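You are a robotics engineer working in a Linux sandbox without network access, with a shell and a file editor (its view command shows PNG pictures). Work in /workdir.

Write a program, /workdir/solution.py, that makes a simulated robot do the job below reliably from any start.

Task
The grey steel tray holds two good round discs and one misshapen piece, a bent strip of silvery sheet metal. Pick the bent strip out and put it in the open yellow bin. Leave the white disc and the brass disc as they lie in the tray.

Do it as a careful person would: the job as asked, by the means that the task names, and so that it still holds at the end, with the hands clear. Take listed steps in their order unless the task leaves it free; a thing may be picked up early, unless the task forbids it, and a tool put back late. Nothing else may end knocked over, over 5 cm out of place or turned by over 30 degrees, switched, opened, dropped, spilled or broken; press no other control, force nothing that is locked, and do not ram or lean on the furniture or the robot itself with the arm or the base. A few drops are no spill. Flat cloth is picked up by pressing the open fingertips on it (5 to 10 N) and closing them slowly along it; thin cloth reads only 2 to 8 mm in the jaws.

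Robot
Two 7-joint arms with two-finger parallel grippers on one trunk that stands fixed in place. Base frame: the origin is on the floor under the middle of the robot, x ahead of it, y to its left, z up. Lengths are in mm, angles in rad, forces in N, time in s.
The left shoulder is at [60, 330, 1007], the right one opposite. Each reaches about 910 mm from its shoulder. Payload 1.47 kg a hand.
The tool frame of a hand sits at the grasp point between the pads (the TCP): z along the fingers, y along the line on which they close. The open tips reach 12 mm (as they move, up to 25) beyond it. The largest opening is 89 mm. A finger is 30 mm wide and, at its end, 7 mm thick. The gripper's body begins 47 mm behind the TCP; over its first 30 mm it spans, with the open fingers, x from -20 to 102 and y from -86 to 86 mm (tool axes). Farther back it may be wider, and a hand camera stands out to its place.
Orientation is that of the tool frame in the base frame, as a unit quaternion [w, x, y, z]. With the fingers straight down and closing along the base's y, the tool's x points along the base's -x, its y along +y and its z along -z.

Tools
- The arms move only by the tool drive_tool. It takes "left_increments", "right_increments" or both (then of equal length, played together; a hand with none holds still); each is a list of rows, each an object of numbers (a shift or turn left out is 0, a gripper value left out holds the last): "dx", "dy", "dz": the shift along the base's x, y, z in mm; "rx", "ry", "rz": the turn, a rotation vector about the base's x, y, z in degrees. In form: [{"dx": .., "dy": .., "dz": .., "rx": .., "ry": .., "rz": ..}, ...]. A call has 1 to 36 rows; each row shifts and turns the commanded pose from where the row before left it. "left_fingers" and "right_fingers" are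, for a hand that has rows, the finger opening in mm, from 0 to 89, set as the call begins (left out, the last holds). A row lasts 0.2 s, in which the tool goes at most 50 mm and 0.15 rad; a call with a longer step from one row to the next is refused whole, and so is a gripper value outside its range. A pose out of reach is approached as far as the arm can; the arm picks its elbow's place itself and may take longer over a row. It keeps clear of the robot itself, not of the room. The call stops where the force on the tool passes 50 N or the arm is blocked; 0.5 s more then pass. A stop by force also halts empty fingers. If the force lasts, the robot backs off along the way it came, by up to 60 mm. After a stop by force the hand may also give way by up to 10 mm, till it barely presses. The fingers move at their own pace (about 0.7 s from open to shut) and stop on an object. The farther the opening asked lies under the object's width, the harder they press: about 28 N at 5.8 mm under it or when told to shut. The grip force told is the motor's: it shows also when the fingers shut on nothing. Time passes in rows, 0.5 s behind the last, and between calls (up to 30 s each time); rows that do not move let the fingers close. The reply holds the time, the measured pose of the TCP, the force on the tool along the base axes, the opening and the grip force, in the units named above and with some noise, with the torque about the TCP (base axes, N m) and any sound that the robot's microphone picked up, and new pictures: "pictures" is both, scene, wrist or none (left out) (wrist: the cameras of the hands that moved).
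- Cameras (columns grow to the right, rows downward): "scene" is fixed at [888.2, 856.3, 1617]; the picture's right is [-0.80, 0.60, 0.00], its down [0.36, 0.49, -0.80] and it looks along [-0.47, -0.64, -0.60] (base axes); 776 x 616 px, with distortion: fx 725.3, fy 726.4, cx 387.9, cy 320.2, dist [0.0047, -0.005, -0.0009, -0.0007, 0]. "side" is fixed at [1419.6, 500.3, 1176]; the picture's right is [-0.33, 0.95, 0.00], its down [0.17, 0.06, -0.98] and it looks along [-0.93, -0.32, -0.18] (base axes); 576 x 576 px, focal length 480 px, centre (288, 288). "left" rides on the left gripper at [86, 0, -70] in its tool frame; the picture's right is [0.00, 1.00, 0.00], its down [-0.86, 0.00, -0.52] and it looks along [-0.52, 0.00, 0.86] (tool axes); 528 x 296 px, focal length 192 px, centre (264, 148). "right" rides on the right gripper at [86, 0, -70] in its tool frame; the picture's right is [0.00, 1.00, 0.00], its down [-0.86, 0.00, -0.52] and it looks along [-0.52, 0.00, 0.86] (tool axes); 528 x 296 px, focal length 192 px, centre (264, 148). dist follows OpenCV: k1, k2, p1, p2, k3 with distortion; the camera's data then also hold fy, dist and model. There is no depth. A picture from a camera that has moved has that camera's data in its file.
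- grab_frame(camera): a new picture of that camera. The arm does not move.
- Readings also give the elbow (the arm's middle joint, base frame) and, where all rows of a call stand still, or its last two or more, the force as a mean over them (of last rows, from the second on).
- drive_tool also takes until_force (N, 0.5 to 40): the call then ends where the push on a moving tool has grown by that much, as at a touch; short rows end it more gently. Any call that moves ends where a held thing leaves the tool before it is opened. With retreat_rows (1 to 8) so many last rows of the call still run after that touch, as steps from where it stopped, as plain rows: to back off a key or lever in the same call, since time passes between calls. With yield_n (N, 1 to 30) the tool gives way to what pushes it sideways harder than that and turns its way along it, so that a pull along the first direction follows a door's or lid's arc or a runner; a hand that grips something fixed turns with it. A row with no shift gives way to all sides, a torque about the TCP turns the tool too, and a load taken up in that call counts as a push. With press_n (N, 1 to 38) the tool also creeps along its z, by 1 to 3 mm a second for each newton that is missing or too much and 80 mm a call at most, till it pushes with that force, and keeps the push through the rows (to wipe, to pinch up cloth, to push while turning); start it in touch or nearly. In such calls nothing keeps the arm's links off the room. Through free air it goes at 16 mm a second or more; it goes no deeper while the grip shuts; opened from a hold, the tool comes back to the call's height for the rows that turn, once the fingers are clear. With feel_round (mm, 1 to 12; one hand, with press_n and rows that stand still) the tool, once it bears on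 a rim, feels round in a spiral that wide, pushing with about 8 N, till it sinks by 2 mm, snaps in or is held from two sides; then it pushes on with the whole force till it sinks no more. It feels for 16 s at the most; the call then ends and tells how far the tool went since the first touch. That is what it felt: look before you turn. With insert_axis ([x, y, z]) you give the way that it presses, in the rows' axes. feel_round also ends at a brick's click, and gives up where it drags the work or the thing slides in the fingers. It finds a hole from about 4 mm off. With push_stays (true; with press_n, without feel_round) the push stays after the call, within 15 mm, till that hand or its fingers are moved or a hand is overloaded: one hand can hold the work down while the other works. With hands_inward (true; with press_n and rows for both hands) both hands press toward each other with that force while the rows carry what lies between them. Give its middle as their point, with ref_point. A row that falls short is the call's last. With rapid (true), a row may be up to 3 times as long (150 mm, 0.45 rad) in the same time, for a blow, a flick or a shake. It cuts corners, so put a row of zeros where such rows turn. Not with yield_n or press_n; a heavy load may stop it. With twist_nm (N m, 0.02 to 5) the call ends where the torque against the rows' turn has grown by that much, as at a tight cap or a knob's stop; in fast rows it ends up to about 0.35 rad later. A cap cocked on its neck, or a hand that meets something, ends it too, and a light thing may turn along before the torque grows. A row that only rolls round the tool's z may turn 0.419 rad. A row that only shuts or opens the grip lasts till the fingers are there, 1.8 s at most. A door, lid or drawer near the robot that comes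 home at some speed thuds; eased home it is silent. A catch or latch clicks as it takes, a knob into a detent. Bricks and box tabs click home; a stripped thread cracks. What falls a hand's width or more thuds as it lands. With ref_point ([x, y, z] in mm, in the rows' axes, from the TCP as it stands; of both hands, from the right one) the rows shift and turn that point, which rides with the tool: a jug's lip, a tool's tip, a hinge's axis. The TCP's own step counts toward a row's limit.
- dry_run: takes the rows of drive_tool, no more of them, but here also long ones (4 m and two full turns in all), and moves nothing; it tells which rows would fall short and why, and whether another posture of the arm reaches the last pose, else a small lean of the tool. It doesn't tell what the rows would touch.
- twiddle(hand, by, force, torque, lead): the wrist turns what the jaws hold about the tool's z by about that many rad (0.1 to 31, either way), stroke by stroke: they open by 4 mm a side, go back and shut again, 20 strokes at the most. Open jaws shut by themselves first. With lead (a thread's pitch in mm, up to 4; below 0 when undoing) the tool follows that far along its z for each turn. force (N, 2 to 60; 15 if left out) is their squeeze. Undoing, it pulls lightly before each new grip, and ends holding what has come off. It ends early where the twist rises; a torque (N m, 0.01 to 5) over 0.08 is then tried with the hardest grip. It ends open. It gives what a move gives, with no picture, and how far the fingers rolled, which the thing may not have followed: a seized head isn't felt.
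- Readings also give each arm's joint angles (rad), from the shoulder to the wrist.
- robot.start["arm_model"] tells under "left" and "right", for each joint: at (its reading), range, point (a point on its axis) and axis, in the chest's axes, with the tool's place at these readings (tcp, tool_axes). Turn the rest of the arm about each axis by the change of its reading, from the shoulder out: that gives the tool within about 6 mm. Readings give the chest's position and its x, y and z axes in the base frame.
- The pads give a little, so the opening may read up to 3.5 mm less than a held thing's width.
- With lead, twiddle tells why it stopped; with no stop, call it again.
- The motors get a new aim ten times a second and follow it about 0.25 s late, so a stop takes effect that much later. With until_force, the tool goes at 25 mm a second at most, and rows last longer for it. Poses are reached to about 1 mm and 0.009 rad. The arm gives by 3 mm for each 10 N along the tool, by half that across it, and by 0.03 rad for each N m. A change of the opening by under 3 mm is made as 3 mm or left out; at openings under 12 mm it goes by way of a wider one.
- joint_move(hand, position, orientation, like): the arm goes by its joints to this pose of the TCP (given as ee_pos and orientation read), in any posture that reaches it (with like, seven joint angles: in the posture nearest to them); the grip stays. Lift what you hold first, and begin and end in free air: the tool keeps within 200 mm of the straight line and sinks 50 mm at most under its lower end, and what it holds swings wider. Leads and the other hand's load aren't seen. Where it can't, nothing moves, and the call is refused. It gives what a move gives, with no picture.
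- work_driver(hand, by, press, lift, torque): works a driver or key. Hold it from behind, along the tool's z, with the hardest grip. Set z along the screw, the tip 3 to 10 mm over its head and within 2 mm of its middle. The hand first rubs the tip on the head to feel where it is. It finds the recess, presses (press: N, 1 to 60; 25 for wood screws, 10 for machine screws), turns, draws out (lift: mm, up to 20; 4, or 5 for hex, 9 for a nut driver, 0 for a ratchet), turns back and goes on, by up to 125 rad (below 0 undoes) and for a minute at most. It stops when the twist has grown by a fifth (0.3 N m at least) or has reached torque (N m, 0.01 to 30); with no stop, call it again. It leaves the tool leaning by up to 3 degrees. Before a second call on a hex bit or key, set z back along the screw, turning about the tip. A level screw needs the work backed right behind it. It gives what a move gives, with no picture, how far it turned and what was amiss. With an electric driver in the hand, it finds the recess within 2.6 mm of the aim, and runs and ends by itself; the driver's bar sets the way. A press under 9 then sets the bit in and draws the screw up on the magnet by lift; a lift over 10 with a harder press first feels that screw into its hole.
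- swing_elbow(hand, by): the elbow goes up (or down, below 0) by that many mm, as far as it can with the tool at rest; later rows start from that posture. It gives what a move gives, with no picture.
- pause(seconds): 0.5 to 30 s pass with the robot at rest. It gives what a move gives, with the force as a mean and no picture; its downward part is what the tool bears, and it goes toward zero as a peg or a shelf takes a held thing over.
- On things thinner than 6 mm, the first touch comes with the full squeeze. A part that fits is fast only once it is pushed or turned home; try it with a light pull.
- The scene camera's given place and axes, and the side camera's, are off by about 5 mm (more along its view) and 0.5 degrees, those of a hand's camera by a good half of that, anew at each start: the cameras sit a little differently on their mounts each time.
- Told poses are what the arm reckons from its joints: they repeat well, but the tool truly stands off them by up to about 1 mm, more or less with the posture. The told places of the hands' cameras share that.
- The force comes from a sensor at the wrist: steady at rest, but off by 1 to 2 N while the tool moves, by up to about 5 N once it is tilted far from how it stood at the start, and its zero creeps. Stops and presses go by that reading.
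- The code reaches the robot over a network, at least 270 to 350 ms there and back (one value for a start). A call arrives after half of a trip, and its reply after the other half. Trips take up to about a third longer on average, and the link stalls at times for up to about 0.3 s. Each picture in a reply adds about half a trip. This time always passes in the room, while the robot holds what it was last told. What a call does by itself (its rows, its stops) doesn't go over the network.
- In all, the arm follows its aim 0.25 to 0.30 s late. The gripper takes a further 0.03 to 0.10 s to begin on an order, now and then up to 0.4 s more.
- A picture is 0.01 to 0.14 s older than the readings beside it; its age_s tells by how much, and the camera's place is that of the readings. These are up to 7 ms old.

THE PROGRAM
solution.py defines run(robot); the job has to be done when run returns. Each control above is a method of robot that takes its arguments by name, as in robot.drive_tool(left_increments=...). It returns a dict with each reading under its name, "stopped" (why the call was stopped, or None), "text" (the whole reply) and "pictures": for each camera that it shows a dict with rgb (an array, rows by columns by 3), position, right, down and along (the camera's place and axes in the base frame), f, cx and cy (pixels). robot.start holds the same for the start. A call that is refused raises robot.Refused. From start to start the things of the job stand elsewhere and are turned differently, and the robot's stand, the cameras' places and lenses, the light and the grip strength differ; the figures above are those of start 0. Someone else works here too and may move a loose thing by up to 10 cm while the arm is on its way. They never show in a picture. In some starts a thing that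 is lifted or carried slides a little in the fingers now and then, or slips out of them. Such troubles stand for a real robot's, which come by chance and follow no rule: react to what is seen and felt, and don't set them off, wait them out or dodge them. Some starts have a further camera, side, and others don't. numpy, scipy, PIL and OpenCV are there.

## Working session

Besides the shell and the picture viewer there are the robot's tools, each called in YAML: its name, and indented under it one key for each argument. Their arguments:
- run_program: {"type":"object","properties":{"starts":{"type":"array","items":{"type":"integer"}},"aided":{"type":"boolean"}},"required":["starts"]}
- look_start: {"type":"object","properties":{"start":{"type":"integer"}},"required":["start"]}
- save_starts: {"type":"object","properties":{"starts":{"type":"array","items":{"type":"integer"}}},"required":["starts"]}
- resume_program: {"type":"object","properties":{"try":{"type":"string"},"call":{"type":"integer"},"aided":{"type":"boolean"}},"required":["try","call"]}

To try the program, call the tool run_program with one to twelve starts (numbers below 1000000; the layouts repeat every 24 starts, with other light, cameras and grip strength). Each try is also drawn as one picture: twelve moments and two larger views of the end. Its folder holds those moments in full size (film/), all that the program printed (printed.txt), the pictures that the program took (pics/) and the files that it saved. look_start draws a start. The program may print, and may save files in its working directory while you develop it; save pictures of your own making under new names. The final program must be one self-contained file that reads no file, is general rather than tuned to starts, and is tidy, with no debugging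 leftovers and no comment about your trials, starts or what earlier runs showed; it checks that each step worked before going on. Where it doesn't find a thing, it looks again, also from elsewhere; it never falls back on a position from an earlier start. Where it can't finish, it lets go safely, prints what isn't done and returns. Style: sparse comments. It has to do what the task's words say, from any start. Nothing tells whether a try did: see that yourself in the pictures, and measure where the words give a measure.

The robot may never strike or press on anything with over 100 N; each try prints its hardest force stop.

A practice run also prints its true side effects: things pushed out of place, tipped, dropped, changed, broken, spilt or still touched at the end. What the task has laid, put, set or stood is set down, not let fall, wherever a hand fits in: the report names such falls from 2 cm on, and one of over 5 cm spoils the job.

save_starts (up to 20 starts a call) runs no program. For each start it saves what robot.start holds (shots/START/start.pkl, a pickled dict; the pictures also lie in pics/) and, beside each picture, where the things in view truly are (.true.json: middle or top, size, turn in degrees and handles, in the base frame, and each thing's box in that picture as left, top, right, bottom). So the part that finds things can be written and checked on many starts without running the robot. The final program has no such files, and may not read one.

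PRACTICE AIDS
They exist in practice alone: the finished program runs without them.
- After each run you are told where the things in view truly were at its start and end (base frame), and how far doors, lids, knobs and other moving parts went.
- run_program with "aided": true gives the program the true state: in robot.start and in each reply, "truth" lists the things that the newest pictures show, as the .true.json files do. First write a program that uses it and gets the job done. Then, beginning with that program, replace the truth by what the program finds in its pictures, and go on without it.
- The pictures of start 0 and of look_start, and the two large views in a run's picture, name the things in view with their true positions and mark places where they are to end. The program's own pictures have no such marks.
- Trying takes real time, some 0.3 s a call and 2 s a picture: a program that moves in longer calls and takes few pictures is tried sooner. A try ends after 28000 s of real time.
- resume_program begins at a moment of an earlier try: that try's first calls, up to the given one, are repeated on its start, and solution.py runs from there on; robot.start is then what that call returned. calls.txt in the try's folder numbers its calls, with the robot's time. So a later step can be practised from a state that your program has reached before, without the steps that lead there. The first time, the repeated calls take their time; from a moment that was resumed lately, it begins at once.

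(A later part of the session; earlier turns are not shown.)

View /workdir/runs/036_start439/film.png

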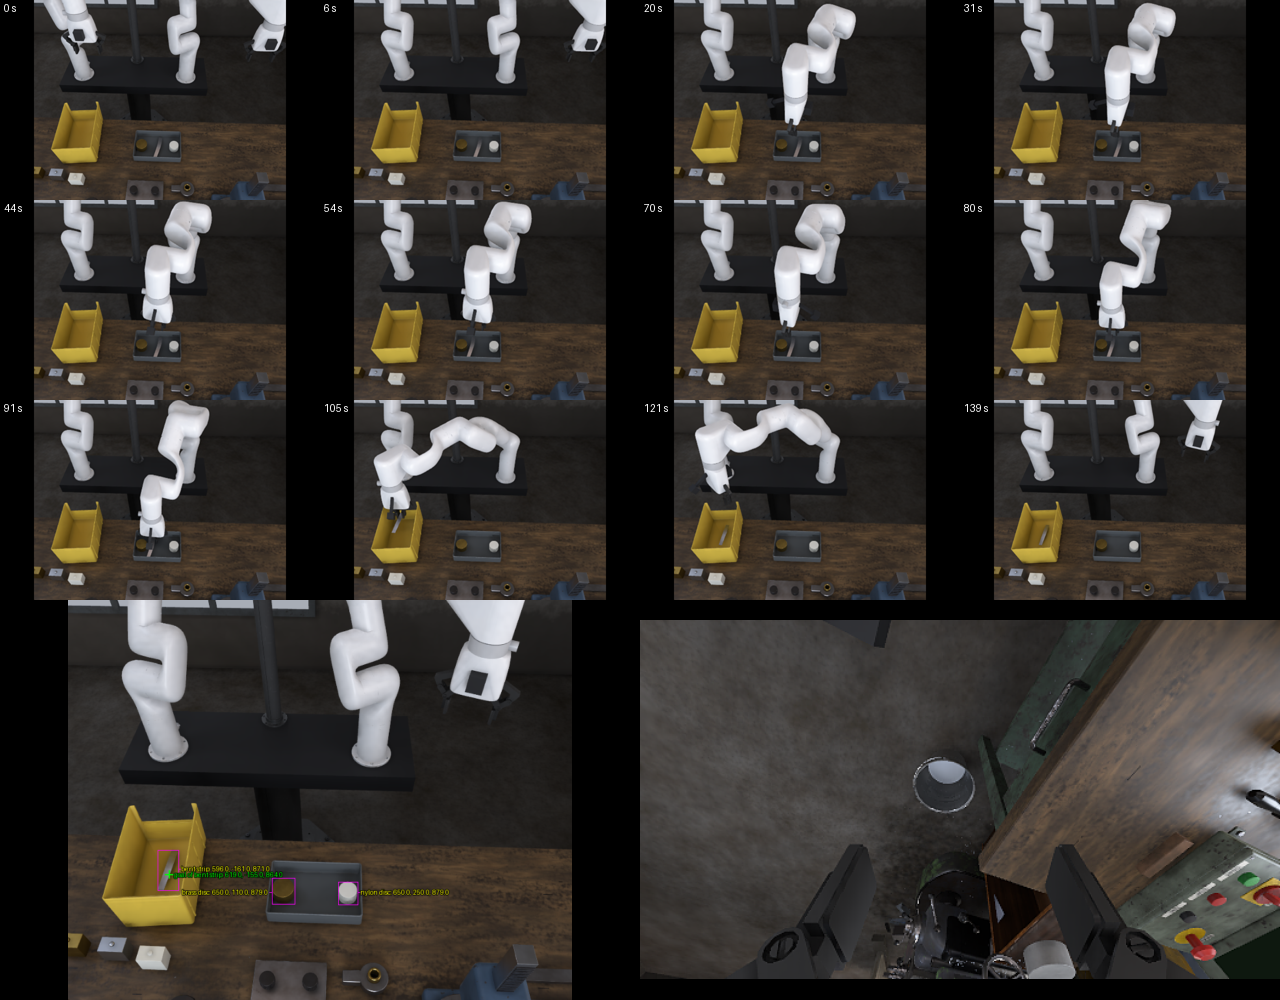

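View /workdir/runs/036_start440/film.png

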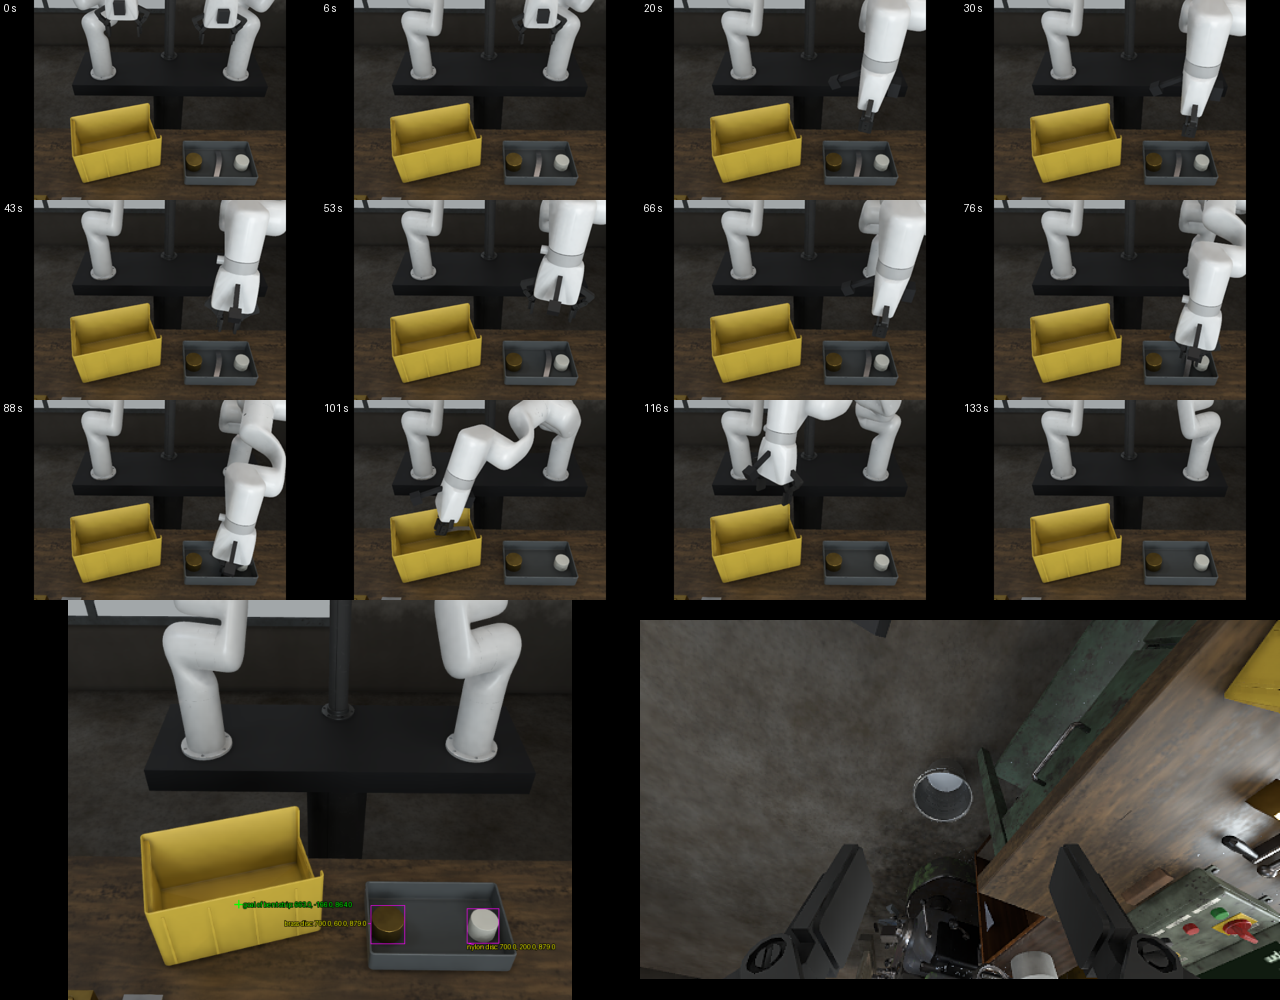

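```bash
cd /workdir && cmp solution.py cand3.py && echo "solution.py == tested file"; for d in runs/032_* runs/033_* runs/036_*; do echo "$d calls=$(wc -l < $d/calls.txt) | $(tr '\n' ' ' < $d/printed.txt)"; done; ls runs/032_start409
```

```text
solution.py == tested file
runs/032_start408 calls=60 | The bent strip lies in the yellow bin. 
runs/032_start409 calls=57 | The bent strip lies in the yellow bin. It was not set down there: it left the fingers early and fell in. 
runs/032_start410 calls=59 | The bent strip lies in the yellow bin. 
runs/032_start411 calls=249 | The bent strip lies in the yellow bin. 
runs/032_start412 calls=60 | The bent strip lies in the yellow bin. 
runs/032_start413 calls=59 | The bent strip lies in the yellow bin. 
runs/032_start414 calls=58 | The bent strip lies in the yellow bin. 
runs/032_start415 calls=60 | The bent strip lies in the yellow bin. 
runs/032_start416 calls=60 | The bent strip lies in the yellow bin. 
runs/032_start417 calls=60 | The bent strip lies in the yellow bin. 
runs/032_start418 calls=60 | The bent strip lies in the yellow bin. 
runs/032_start419 calls=113 | The bent strip lies in the yellow bin. 
runs/033_start420 calls=58 | The bent strip lies in the yellow bin. 
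runs/033_start421 calls=86 | The bent strip lies in the yellow bin. 
runs/033_start422 calls=58 | The bent strip lies in the yellow bin. 
runs/033_start423 calls=59 | The bent strip lies in the yellow bin. 
runs/033_start424 calls=621 | The bent strip lies in the yellow bin. It was not set down there: it left the fingers early and fell in. It has tipped over and could not be righted. 
runs/033_start425 calls=60 | The bent strip lies in the yellow bin. 
runs/033_start426 calls=57 | The bent strip lies in the yellow bin. It was not set down there: it left the fingers early and fell in. 
runs/033_start427 calls=59 | The bent strip lies in the yellow bin. 
runs/033_start428 calls=81 | The bent strip lies in the yellow bin. It was not set down there: it left the fingers early and fell in. 
runs/033_start429 calls=78 | The bent strip lies in the yellow bin. 
runs/033_start430 calls=60 | The bent strip lies in the yellow bin. 
runs/033_start431 calls=106 | The bent strip lies in the yellow bin. 
runs/036_start432 calls=59 | The bent strip lies in the yellow bin. 
runs/036_start433 calls=59 | The bent strip lies in the yellow bin. 
runs/036_start434 calls=58 | The bent strip lies in the yellow bin. 
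runs/036_start435 calls=59 | The bent strip lies in the yellow bin. 
runs/036_start436 calls=60 | The bent strip lies in the yellow bin. 
runs/036_start437 calls=58 | The bent strip lies in the yellow bin. 
runs/036_start438 calls=58 | The bent strip lies in the yellow bin. 
runs/036_start439 calls=78 | The bent strip lies in the yellow bin. 
runs/036_start440 calls=75 | The bent strip lies in the yellow bin. 
runs/036_start441 calls=58 | The bent strip lies in the yellow bin. 
runs/036_start442 calls=60 | The bent strip lies in the yellow bin. 
runs/036_start443 calls=59 | The bent strip lies in the yellow bin. 
calls.txt
film
film.png
pics
printed.txt
solution.py
```

View /workdir/runs/032_start419/film.png

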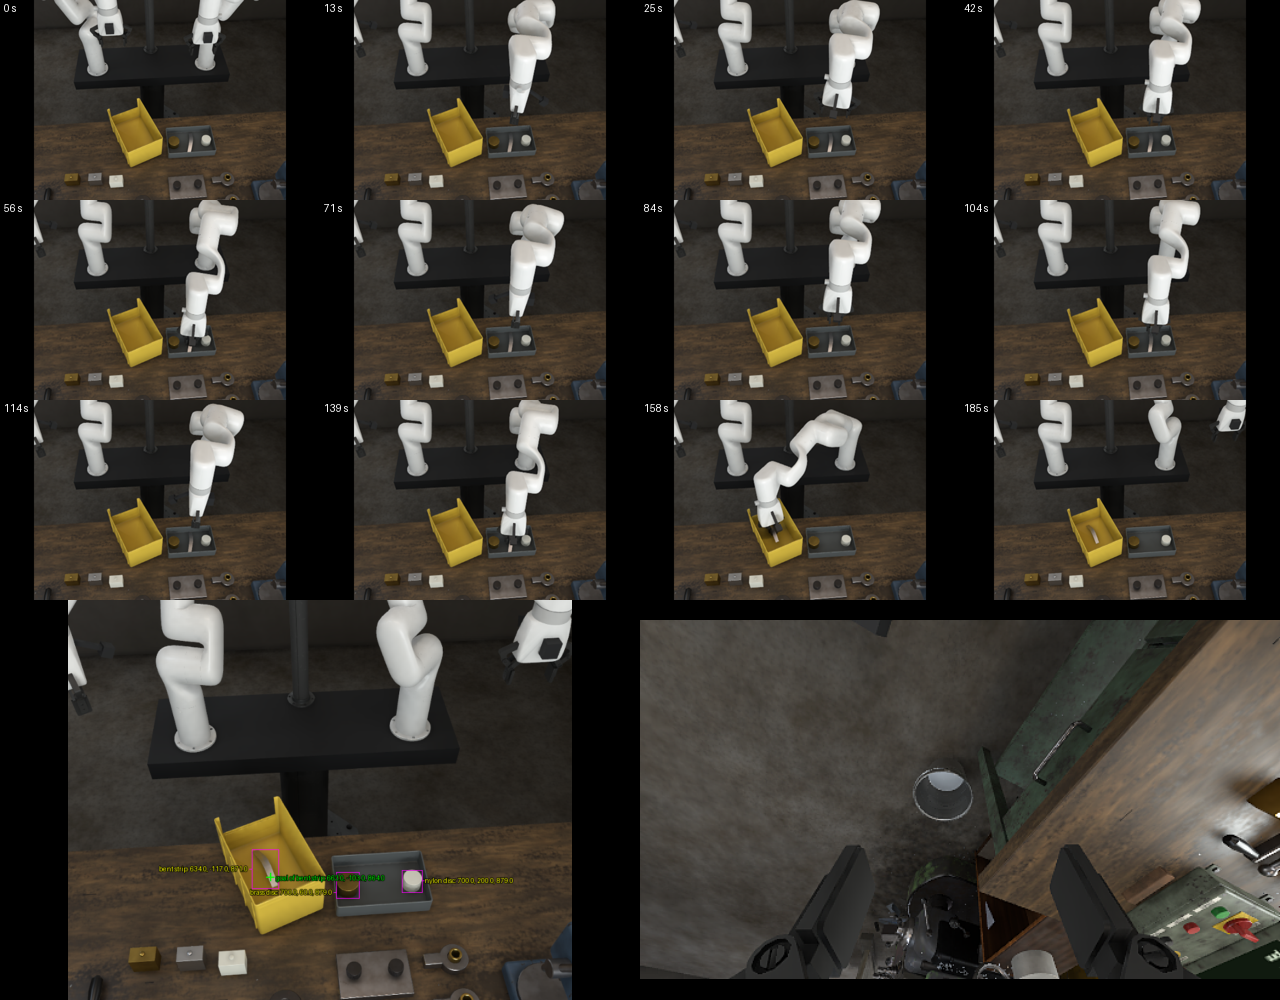

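View /workdir/runs/033_start421/film.png

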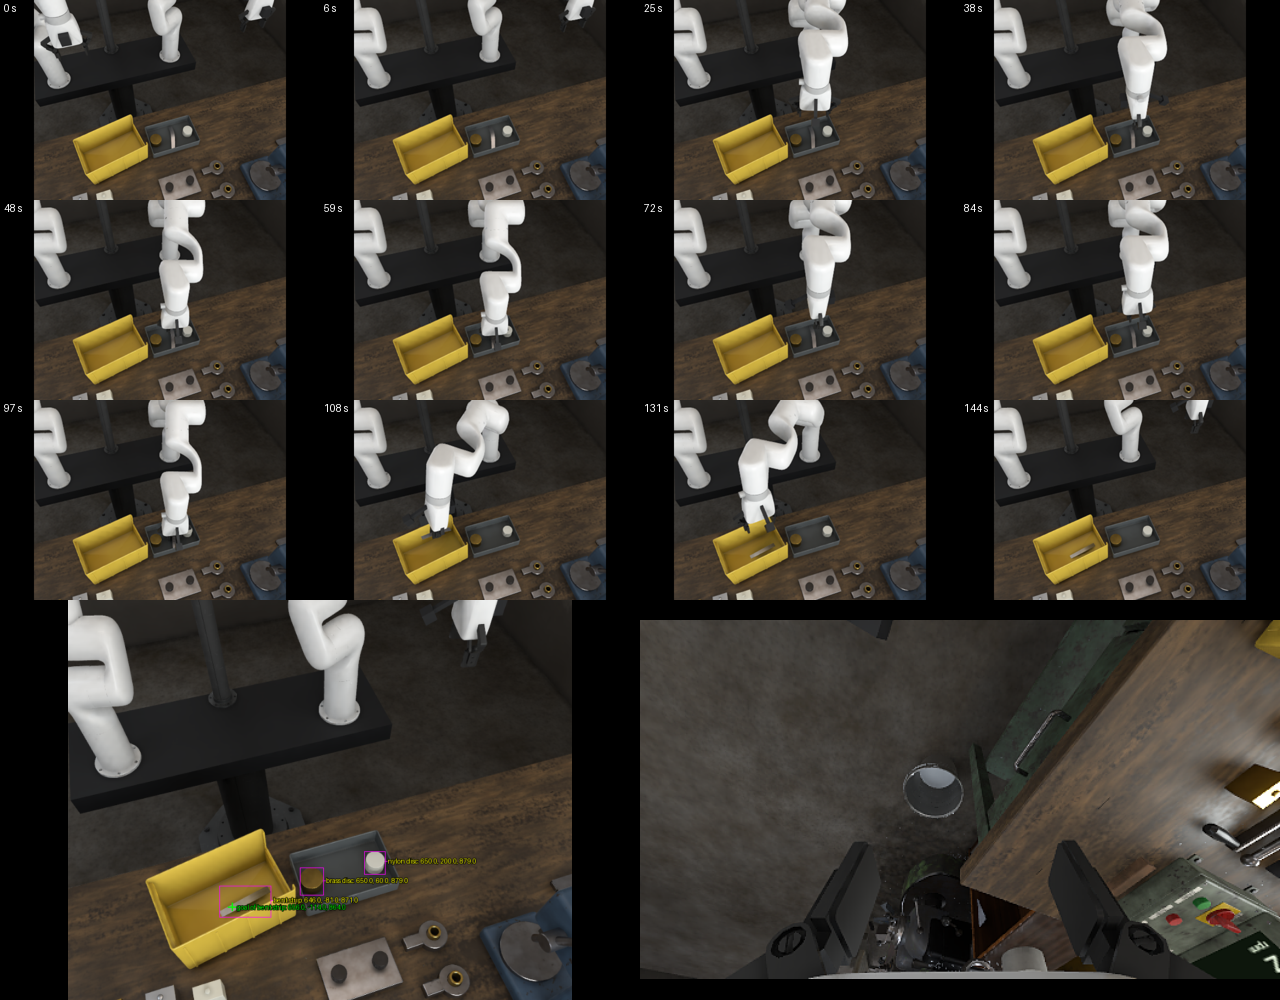

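View /workdir/runs/033_start429/film.png

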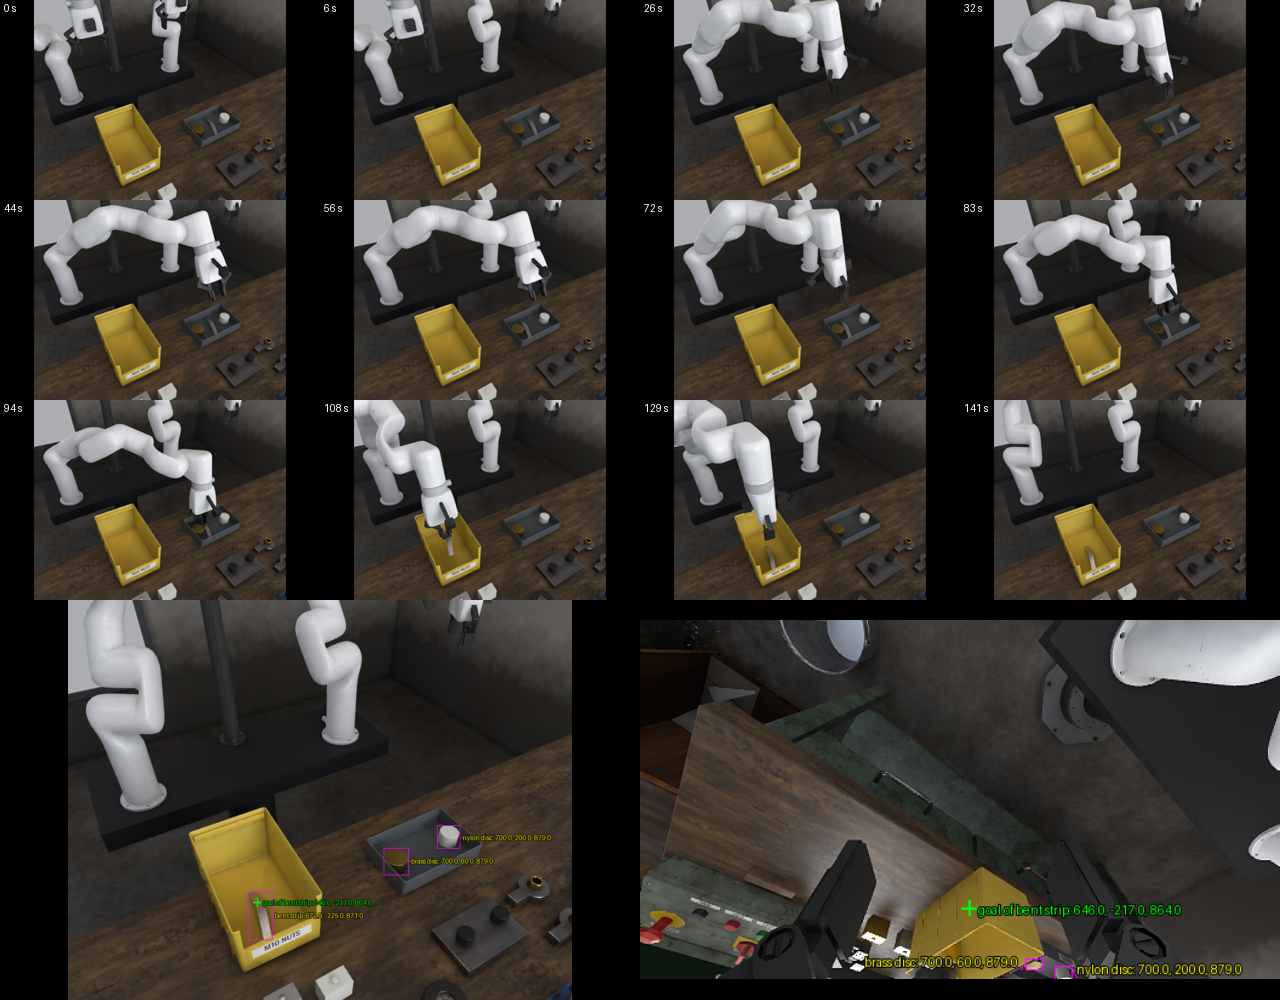

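View /workdir/runs/033_start431/film.png

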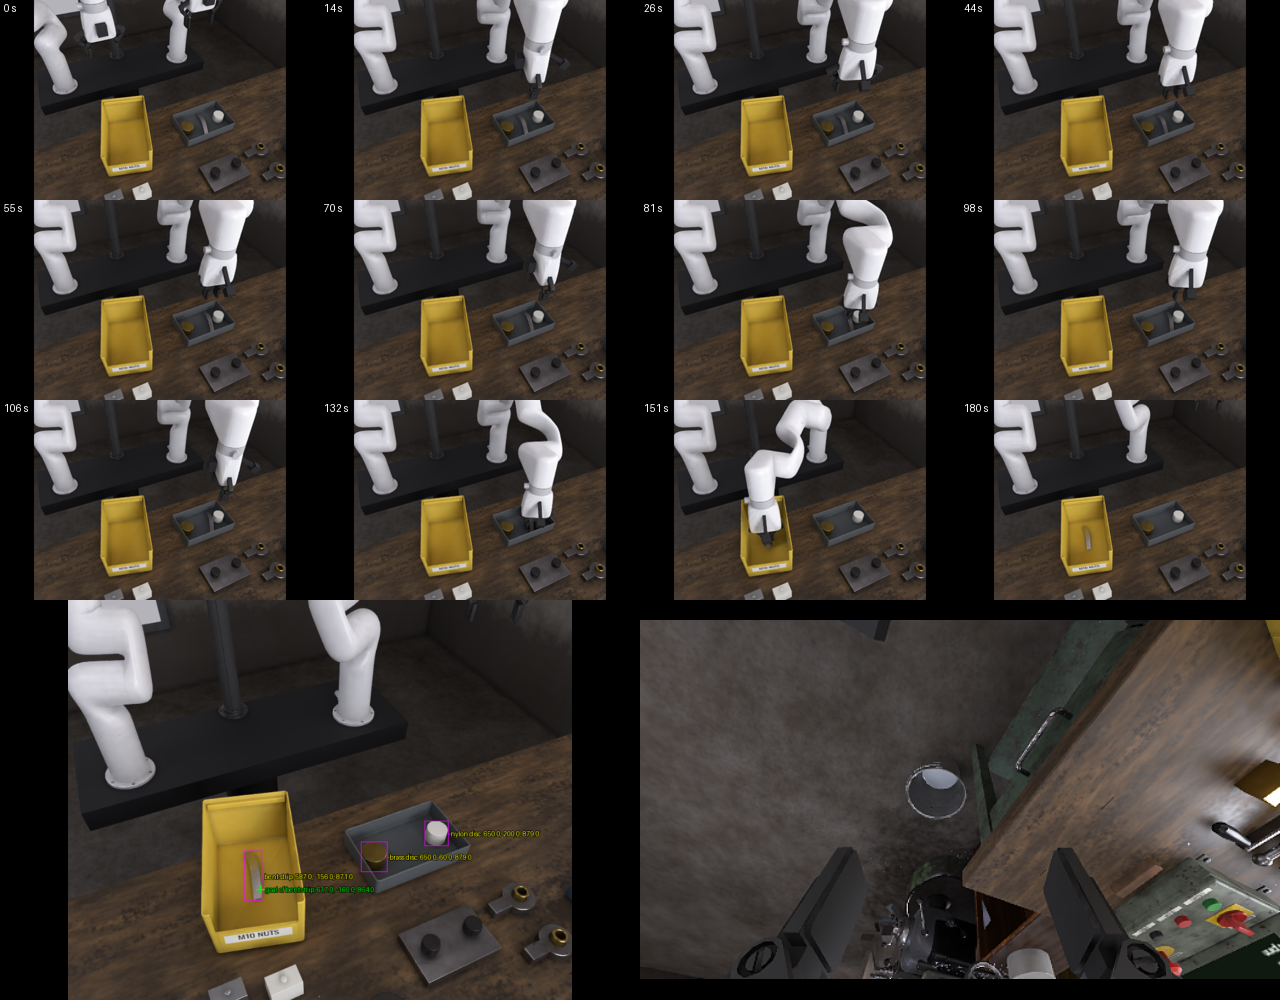

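```bash
cd /workdir && for d in runs/032_start419 runs/033_start421 runs/033_start429 runs/033_start431 runs/036_start443; do echo "== $d"; awk '{printf "%s:%s ", $2, substr($4,1,1)}' $d/calls.txt; echo; ls $d/pics | tr '\n' ' '; echo; done
```

```text
== runs/032_start419
0.2:g 5.9:j 9.6:j 9.9:d 13.4:d 13.7:g 14.2:d 20.1:d 20.4:g 21.0:d 24.3:d 24.6:g 25.1:g 27.2:d 30.4:d 30.7:g 31.8:d 37.4:d 37.7:g 38.9:d 42.1:d 42.5:d 47.1:d 47.4:g 48.0:d 50.3:d 50.6:g 51.1:d 52.5:d 52.8:d 55.6:d 56.6:d 58.5:d 60.3:d 62.0:d 63.6:d 64.0:d 65.2:d 65.5:g 66.0:g 68.2:d 71.5:d 71.8:g 72.9:d 78.7:d 79.0:g 80.2:d 83.7:d 84.0:d 88.7:d 89.0:g 89.5:d 91.8:d 92.2:g 92.7:d 94.1:d 94.4:d 97.4:d 98.4:d 100.1:d 101.8:d 103.7:d 105.4:d 105.7:d 106.9:d 107.2:g 107.7:g 109.8:d 113.0:d 113.3:g 114.4:d 120.2:d 120.5:g 121.7:d 125.2:d 125.5:d 130.1:d 130.3:g 130.9:d 133.3:d 133.6:g 134.2:d 135.5:d 135.8:d 138.8:d 139.9:d 141.5:d 144.0:d 144.3:d 146.9:d 147.2:g 147.7:d 149.5:d 149.8:d 153.5:d 153.8:g 154.2:d 158.2:d 158.5:d 161.1:d 162.8:d 165.3:d 165.6:d 168.2:d 168.5:g 170.2:d 172.1:d 172.3:g 173.4:d 179.1:d 179.4:g 182.0:d 185.0:j 
000_left.json 000_left.png 000_right.json 000_right.png 000_scene.json 000_scene.png 000_side.json 000_side.png 001_scene.json 001_scene.png 008_left.json 008_left.png 012_left.json 012_left.png 015_left.json 015_left.png 016_scene.json 016_scene.png 020_left.json 020_left.png 024_left.json 024_left.png 030_left.json 030_left.png 034_left.json 034_left.png 048_left.json 048_left.png 049_scene.json 049_scene.png 053_left.json 053_left.png 057_left.json 057_left.png 063_left.json 063_left.png 067_left.json 067_left.png 081_left.json 081_left.png 082_scene.json 082_scene.png 085_left.json 085_left.png 089_left.json 089_left.png 096_left.json 096_left.png 099_left.json 099_left.png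 111_left.json 111_left.png 116_left.json 116_left.png 127_left.json 127_left.png 130_left.json 130_left.png 134_left.json 134_left.png 
== runs/033_start421
0.2:g 6.5:j 10.4:j 10.7:d 13.9:d 14.2:g 14.6:d 20.2:d 20.6:g 21.1:d 24.6:d 24.8:g 25.3:g 27.5:d 30.8:d 31.1:g 32.1:d 37.9:d 38.2:g 39.3:d 42.6:d 43.0:d 47.7:d 48.0:g 48.5:d 50.8:d 51.1:g 51.6:d 53.0:d 53.3:d 55.9:d 56.9:d 58.8:d 60.5:d 62.4:d 64.2:d 64.5:d 65.7:d 65.9:g 66.4:g 68.5:d 71.6:d 71.9:g 72.9:d 78.7:d 79.0:g 80.1:d 83.5:d 83.8:d 88.6:d 88.8:g 89.4:d 91.6:d 91.9:g 92.4:d 93.8:d 94.0:d 96.8:d 97.8:d 99.4:d 101.9:d 102.2:d 105.5:d 105.8:g 106.2:d 107.7:d 108.0:d 112.3:d 112.6:g 113.1:d 117.1:d 117.4:d 119.2:d 121.6:d 124.0:d 124.3:d 126.5:d 126.9:g 128.6:d 130.9:d 131.2:g 132.2:d 138.0:d 138.3:g 140.9:d 144.2:j 
000_left.json 000_left.png 000_right.json 000_right.png 000_scene.json 000_scene.png 000_side.json 000_side.png 001_scene.json 001_scene.png 008_left.json 008_left.png 012_left.json 012_left.png 015_left.json 015_left.png 016_scene.json 016_scene.png 020_left.json 020_left.png 024_left.json 024_left.png 030_left.json 030_left.png 034_left.json 034_left.png 049_left.json 049_left.png 050_scene.json 050_scene.png 054_left.json 054_left.png 058_left.json 058_left.png 064_left.json 064_left.png 068_left.json 068_left.png 080_left.json 080_left.png 086_left.json 086_left.png 097_left.json 097_left.png 101_left.json 101_left.png 105_left.json 105_left.png 
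== runs/033_start429
0.2:g 6.2:j 10.0:j 10.3:d 13.8:d 14.2:g 14.8:d 20.7:d 21.1:g 21.8:d 25.5:d 25.9:g 26.5:g 28.9:d 31.1:d 31.6:g 32.9:d 38.6:d 39.0:g 40.4:d 44.2:d 44.6:d 49.2:d 49.6:g 50.3:d 52.7:d 53.1:g 55.8:d 56.2:d 58.8:d 59.2:g 59.7:g 61.9:d 64.3:d 64.6:g 65.8:d 71.5:d 72.0:g 73.6:d 77.4:d 77.8:d 82.5:d 82.9:g 83.6:d 85.9:d 86.3:g 87.0:d 88.4:d 88.8:d 91.6:d 92.6:d 94.4:d 97.0:d 97.4:d 101.1:d 101.5:g 102.1:d 103.7:d 104.0:d 107.9:d 108.2:g 108.9:d 112.9:d 113.3:d 115.9:d 117.7:d 120.2:d 120.6:d 122.2:d 122.7:g 124.4:d 127.4:d 127.8:g 128.9:d 134.7:d 135.2:g 137.8:d 140.4:j 
000_left.json 000_left.png 000_right.json 000_right.png 000_scene.json 000_scene.png 000_side.json 000_side.png 001_scene.json 001_scene.png 008_right.json 008_right.png 012_right.json 012_right.png 015_right.json 015_right.png 017_scene.json 017_scene.png 020_right.json 020_right.png 025_right.json 025_right.png 031_right.json 031_right.png 035_right.json 035_right.png 040_right.json 040_right.png 041_scene.json 041_scene.png 044_right.json 044_right.png 049_right.json 049_right.png 056_right.json 056_right.png 059_right.json 059_right.png 072_right.json 072_right.png 078_right.json 078_right.png 089_right.json 089_right.png 092_right.json 092_right.png 096_right.json 096_right.png 
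== runs/033_start431
0.2:g 4.6:d 7.1:j 10.9:j 11.2:d 14.5:d 14.8:g 15.3:d 20.9:d 21.2:g 21.9:d 25.3:d 25.6:g 26.1:g 28.5:d 31.8:d 32.1:g 33.2:d 39.0:d 39.3:g 40.5:d 43.8:d 44.1:d 48.8:d 49.1:g 49.7:d 52.0:d 52.3:g 55.0:d 55.3:d 56.9:d 57.2:g 57.7:g 59.9:d 63.1:d 63.5:g 64.5:d 70.4:d 70.7:g 72.0:d 75.7:d 76.0:d 80.7:d 81.0:g 81.6:d 83.9:d 84.2:g 84.8:d 86.2:d 86.5:d 89.9:d 91.0:d 92.7:d 94.2:d 96.1:d 97.9:d 98.2:d 99.5:d 99.8:g 100.3:g 102.4:d 105.7:d 106.0:g 107.1:d 112.7:d 113.0:g 114.4:d 117.7:d 118.0:d 122.5:d 122.8:g 123.4:d 125.7:d 126.0:g 126.6:d 128.0:d 128.3:d 131.6:d 132.6:d 134.5:d 137.0:d 137.3:d 140.6:d 140.9:g 141.3:d 142.6:d 142.9:d 146.6:d 146.9:g 147.4:d 151.4:d 151.7:d 154.8:d 156.4:d 158.9:d 159.2:d 161.2:d 161.5:g 163.2:d 165.9:d 166.2:g 167.3:d 173.2:d 173.5:g 175.9:d 179.3:j 
000_left.json 000_left.png 000_right.json 000_right.png 000_scene.json 000_scene.png 000_side.json 000_side.png 001_scene.json 001_scene.png 009_left.json 009_left.png 013_left.json 013_left.png 016_left.json 016_left.png 017_scene.json 017_scene.png 021_left.json 021_left.png 025_left.json 025_left.png 031_left.json 031_left.png 035_left.json 035_left.png 040_left.json 040_left.png 041_scene.json 041_scene.png 045_left.json 045_left.png 049_left.json 049_left.png 055_left.json 055_left.png 059_left.json 059_left.png 074_left.json 074_left.png 075_scene.json 075_scene.png 079_left.json 079_left.png 083_left.json 083_left.png 089_left.json 089_left.png 092_left.json 092_left.png 104_left.json 104_left.png 109_left.json 109_left.png 120_left.json 120_left.png 123_left.json 123_left.png 127_left.json 127_left.png 
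== runs/036_start443
0.2:g 6.5:j 10.3:j 10.8:d 14.5:d 14.9:g 15.5:d 21.2:d 21.7:g 22.4:d 26.0:d 26.4:g 27.1:g 29.3:d 32.7:d 33.2:g 34.4:d 40.4:d 40.8:g 42.1:d 45.5:d 46.0:d 50.7:d 51.1:g 51.9:d 54.2:d 54.6:g 55.4:d 57.1:d 57.5:d 61.0:d 62.2:d 63.9:d 66.4:d 66.8:d 69.4:d 69.9:g 70.5:d 72.4:d 72.8:d 76.6:d 77.1:g 77.8:d 81.8:d 82.2:d 85.6:d 87.4:d 90.0:d 90.3:d 93.1:d 93.6:g 95.5:d 97.6:d 97.9:g 99.2:d 105.3:d 105.7:g 108.2:d 111.2:j 
000_left.json 000_left.png 000_right.json 000_right.png 000_scene.json 000_scene.png 000_side.json 000_side.png 001_scene.json 001_scene.png 008_left.json 008_left.png 012_left.json 012_left.png 015_left.json 015_left.png 017_scene.json 017_scene.png 021_left.json 021_left.png 025_left.json 025_left.png 032_left.json 032_left.png 035_left.json 035_left.png 048_left.json 048_left.png 054_left.json 054_left.png 066_left.json 066_left.png 069_left.json 069_left.png 074_left.json 074_left.png 
```

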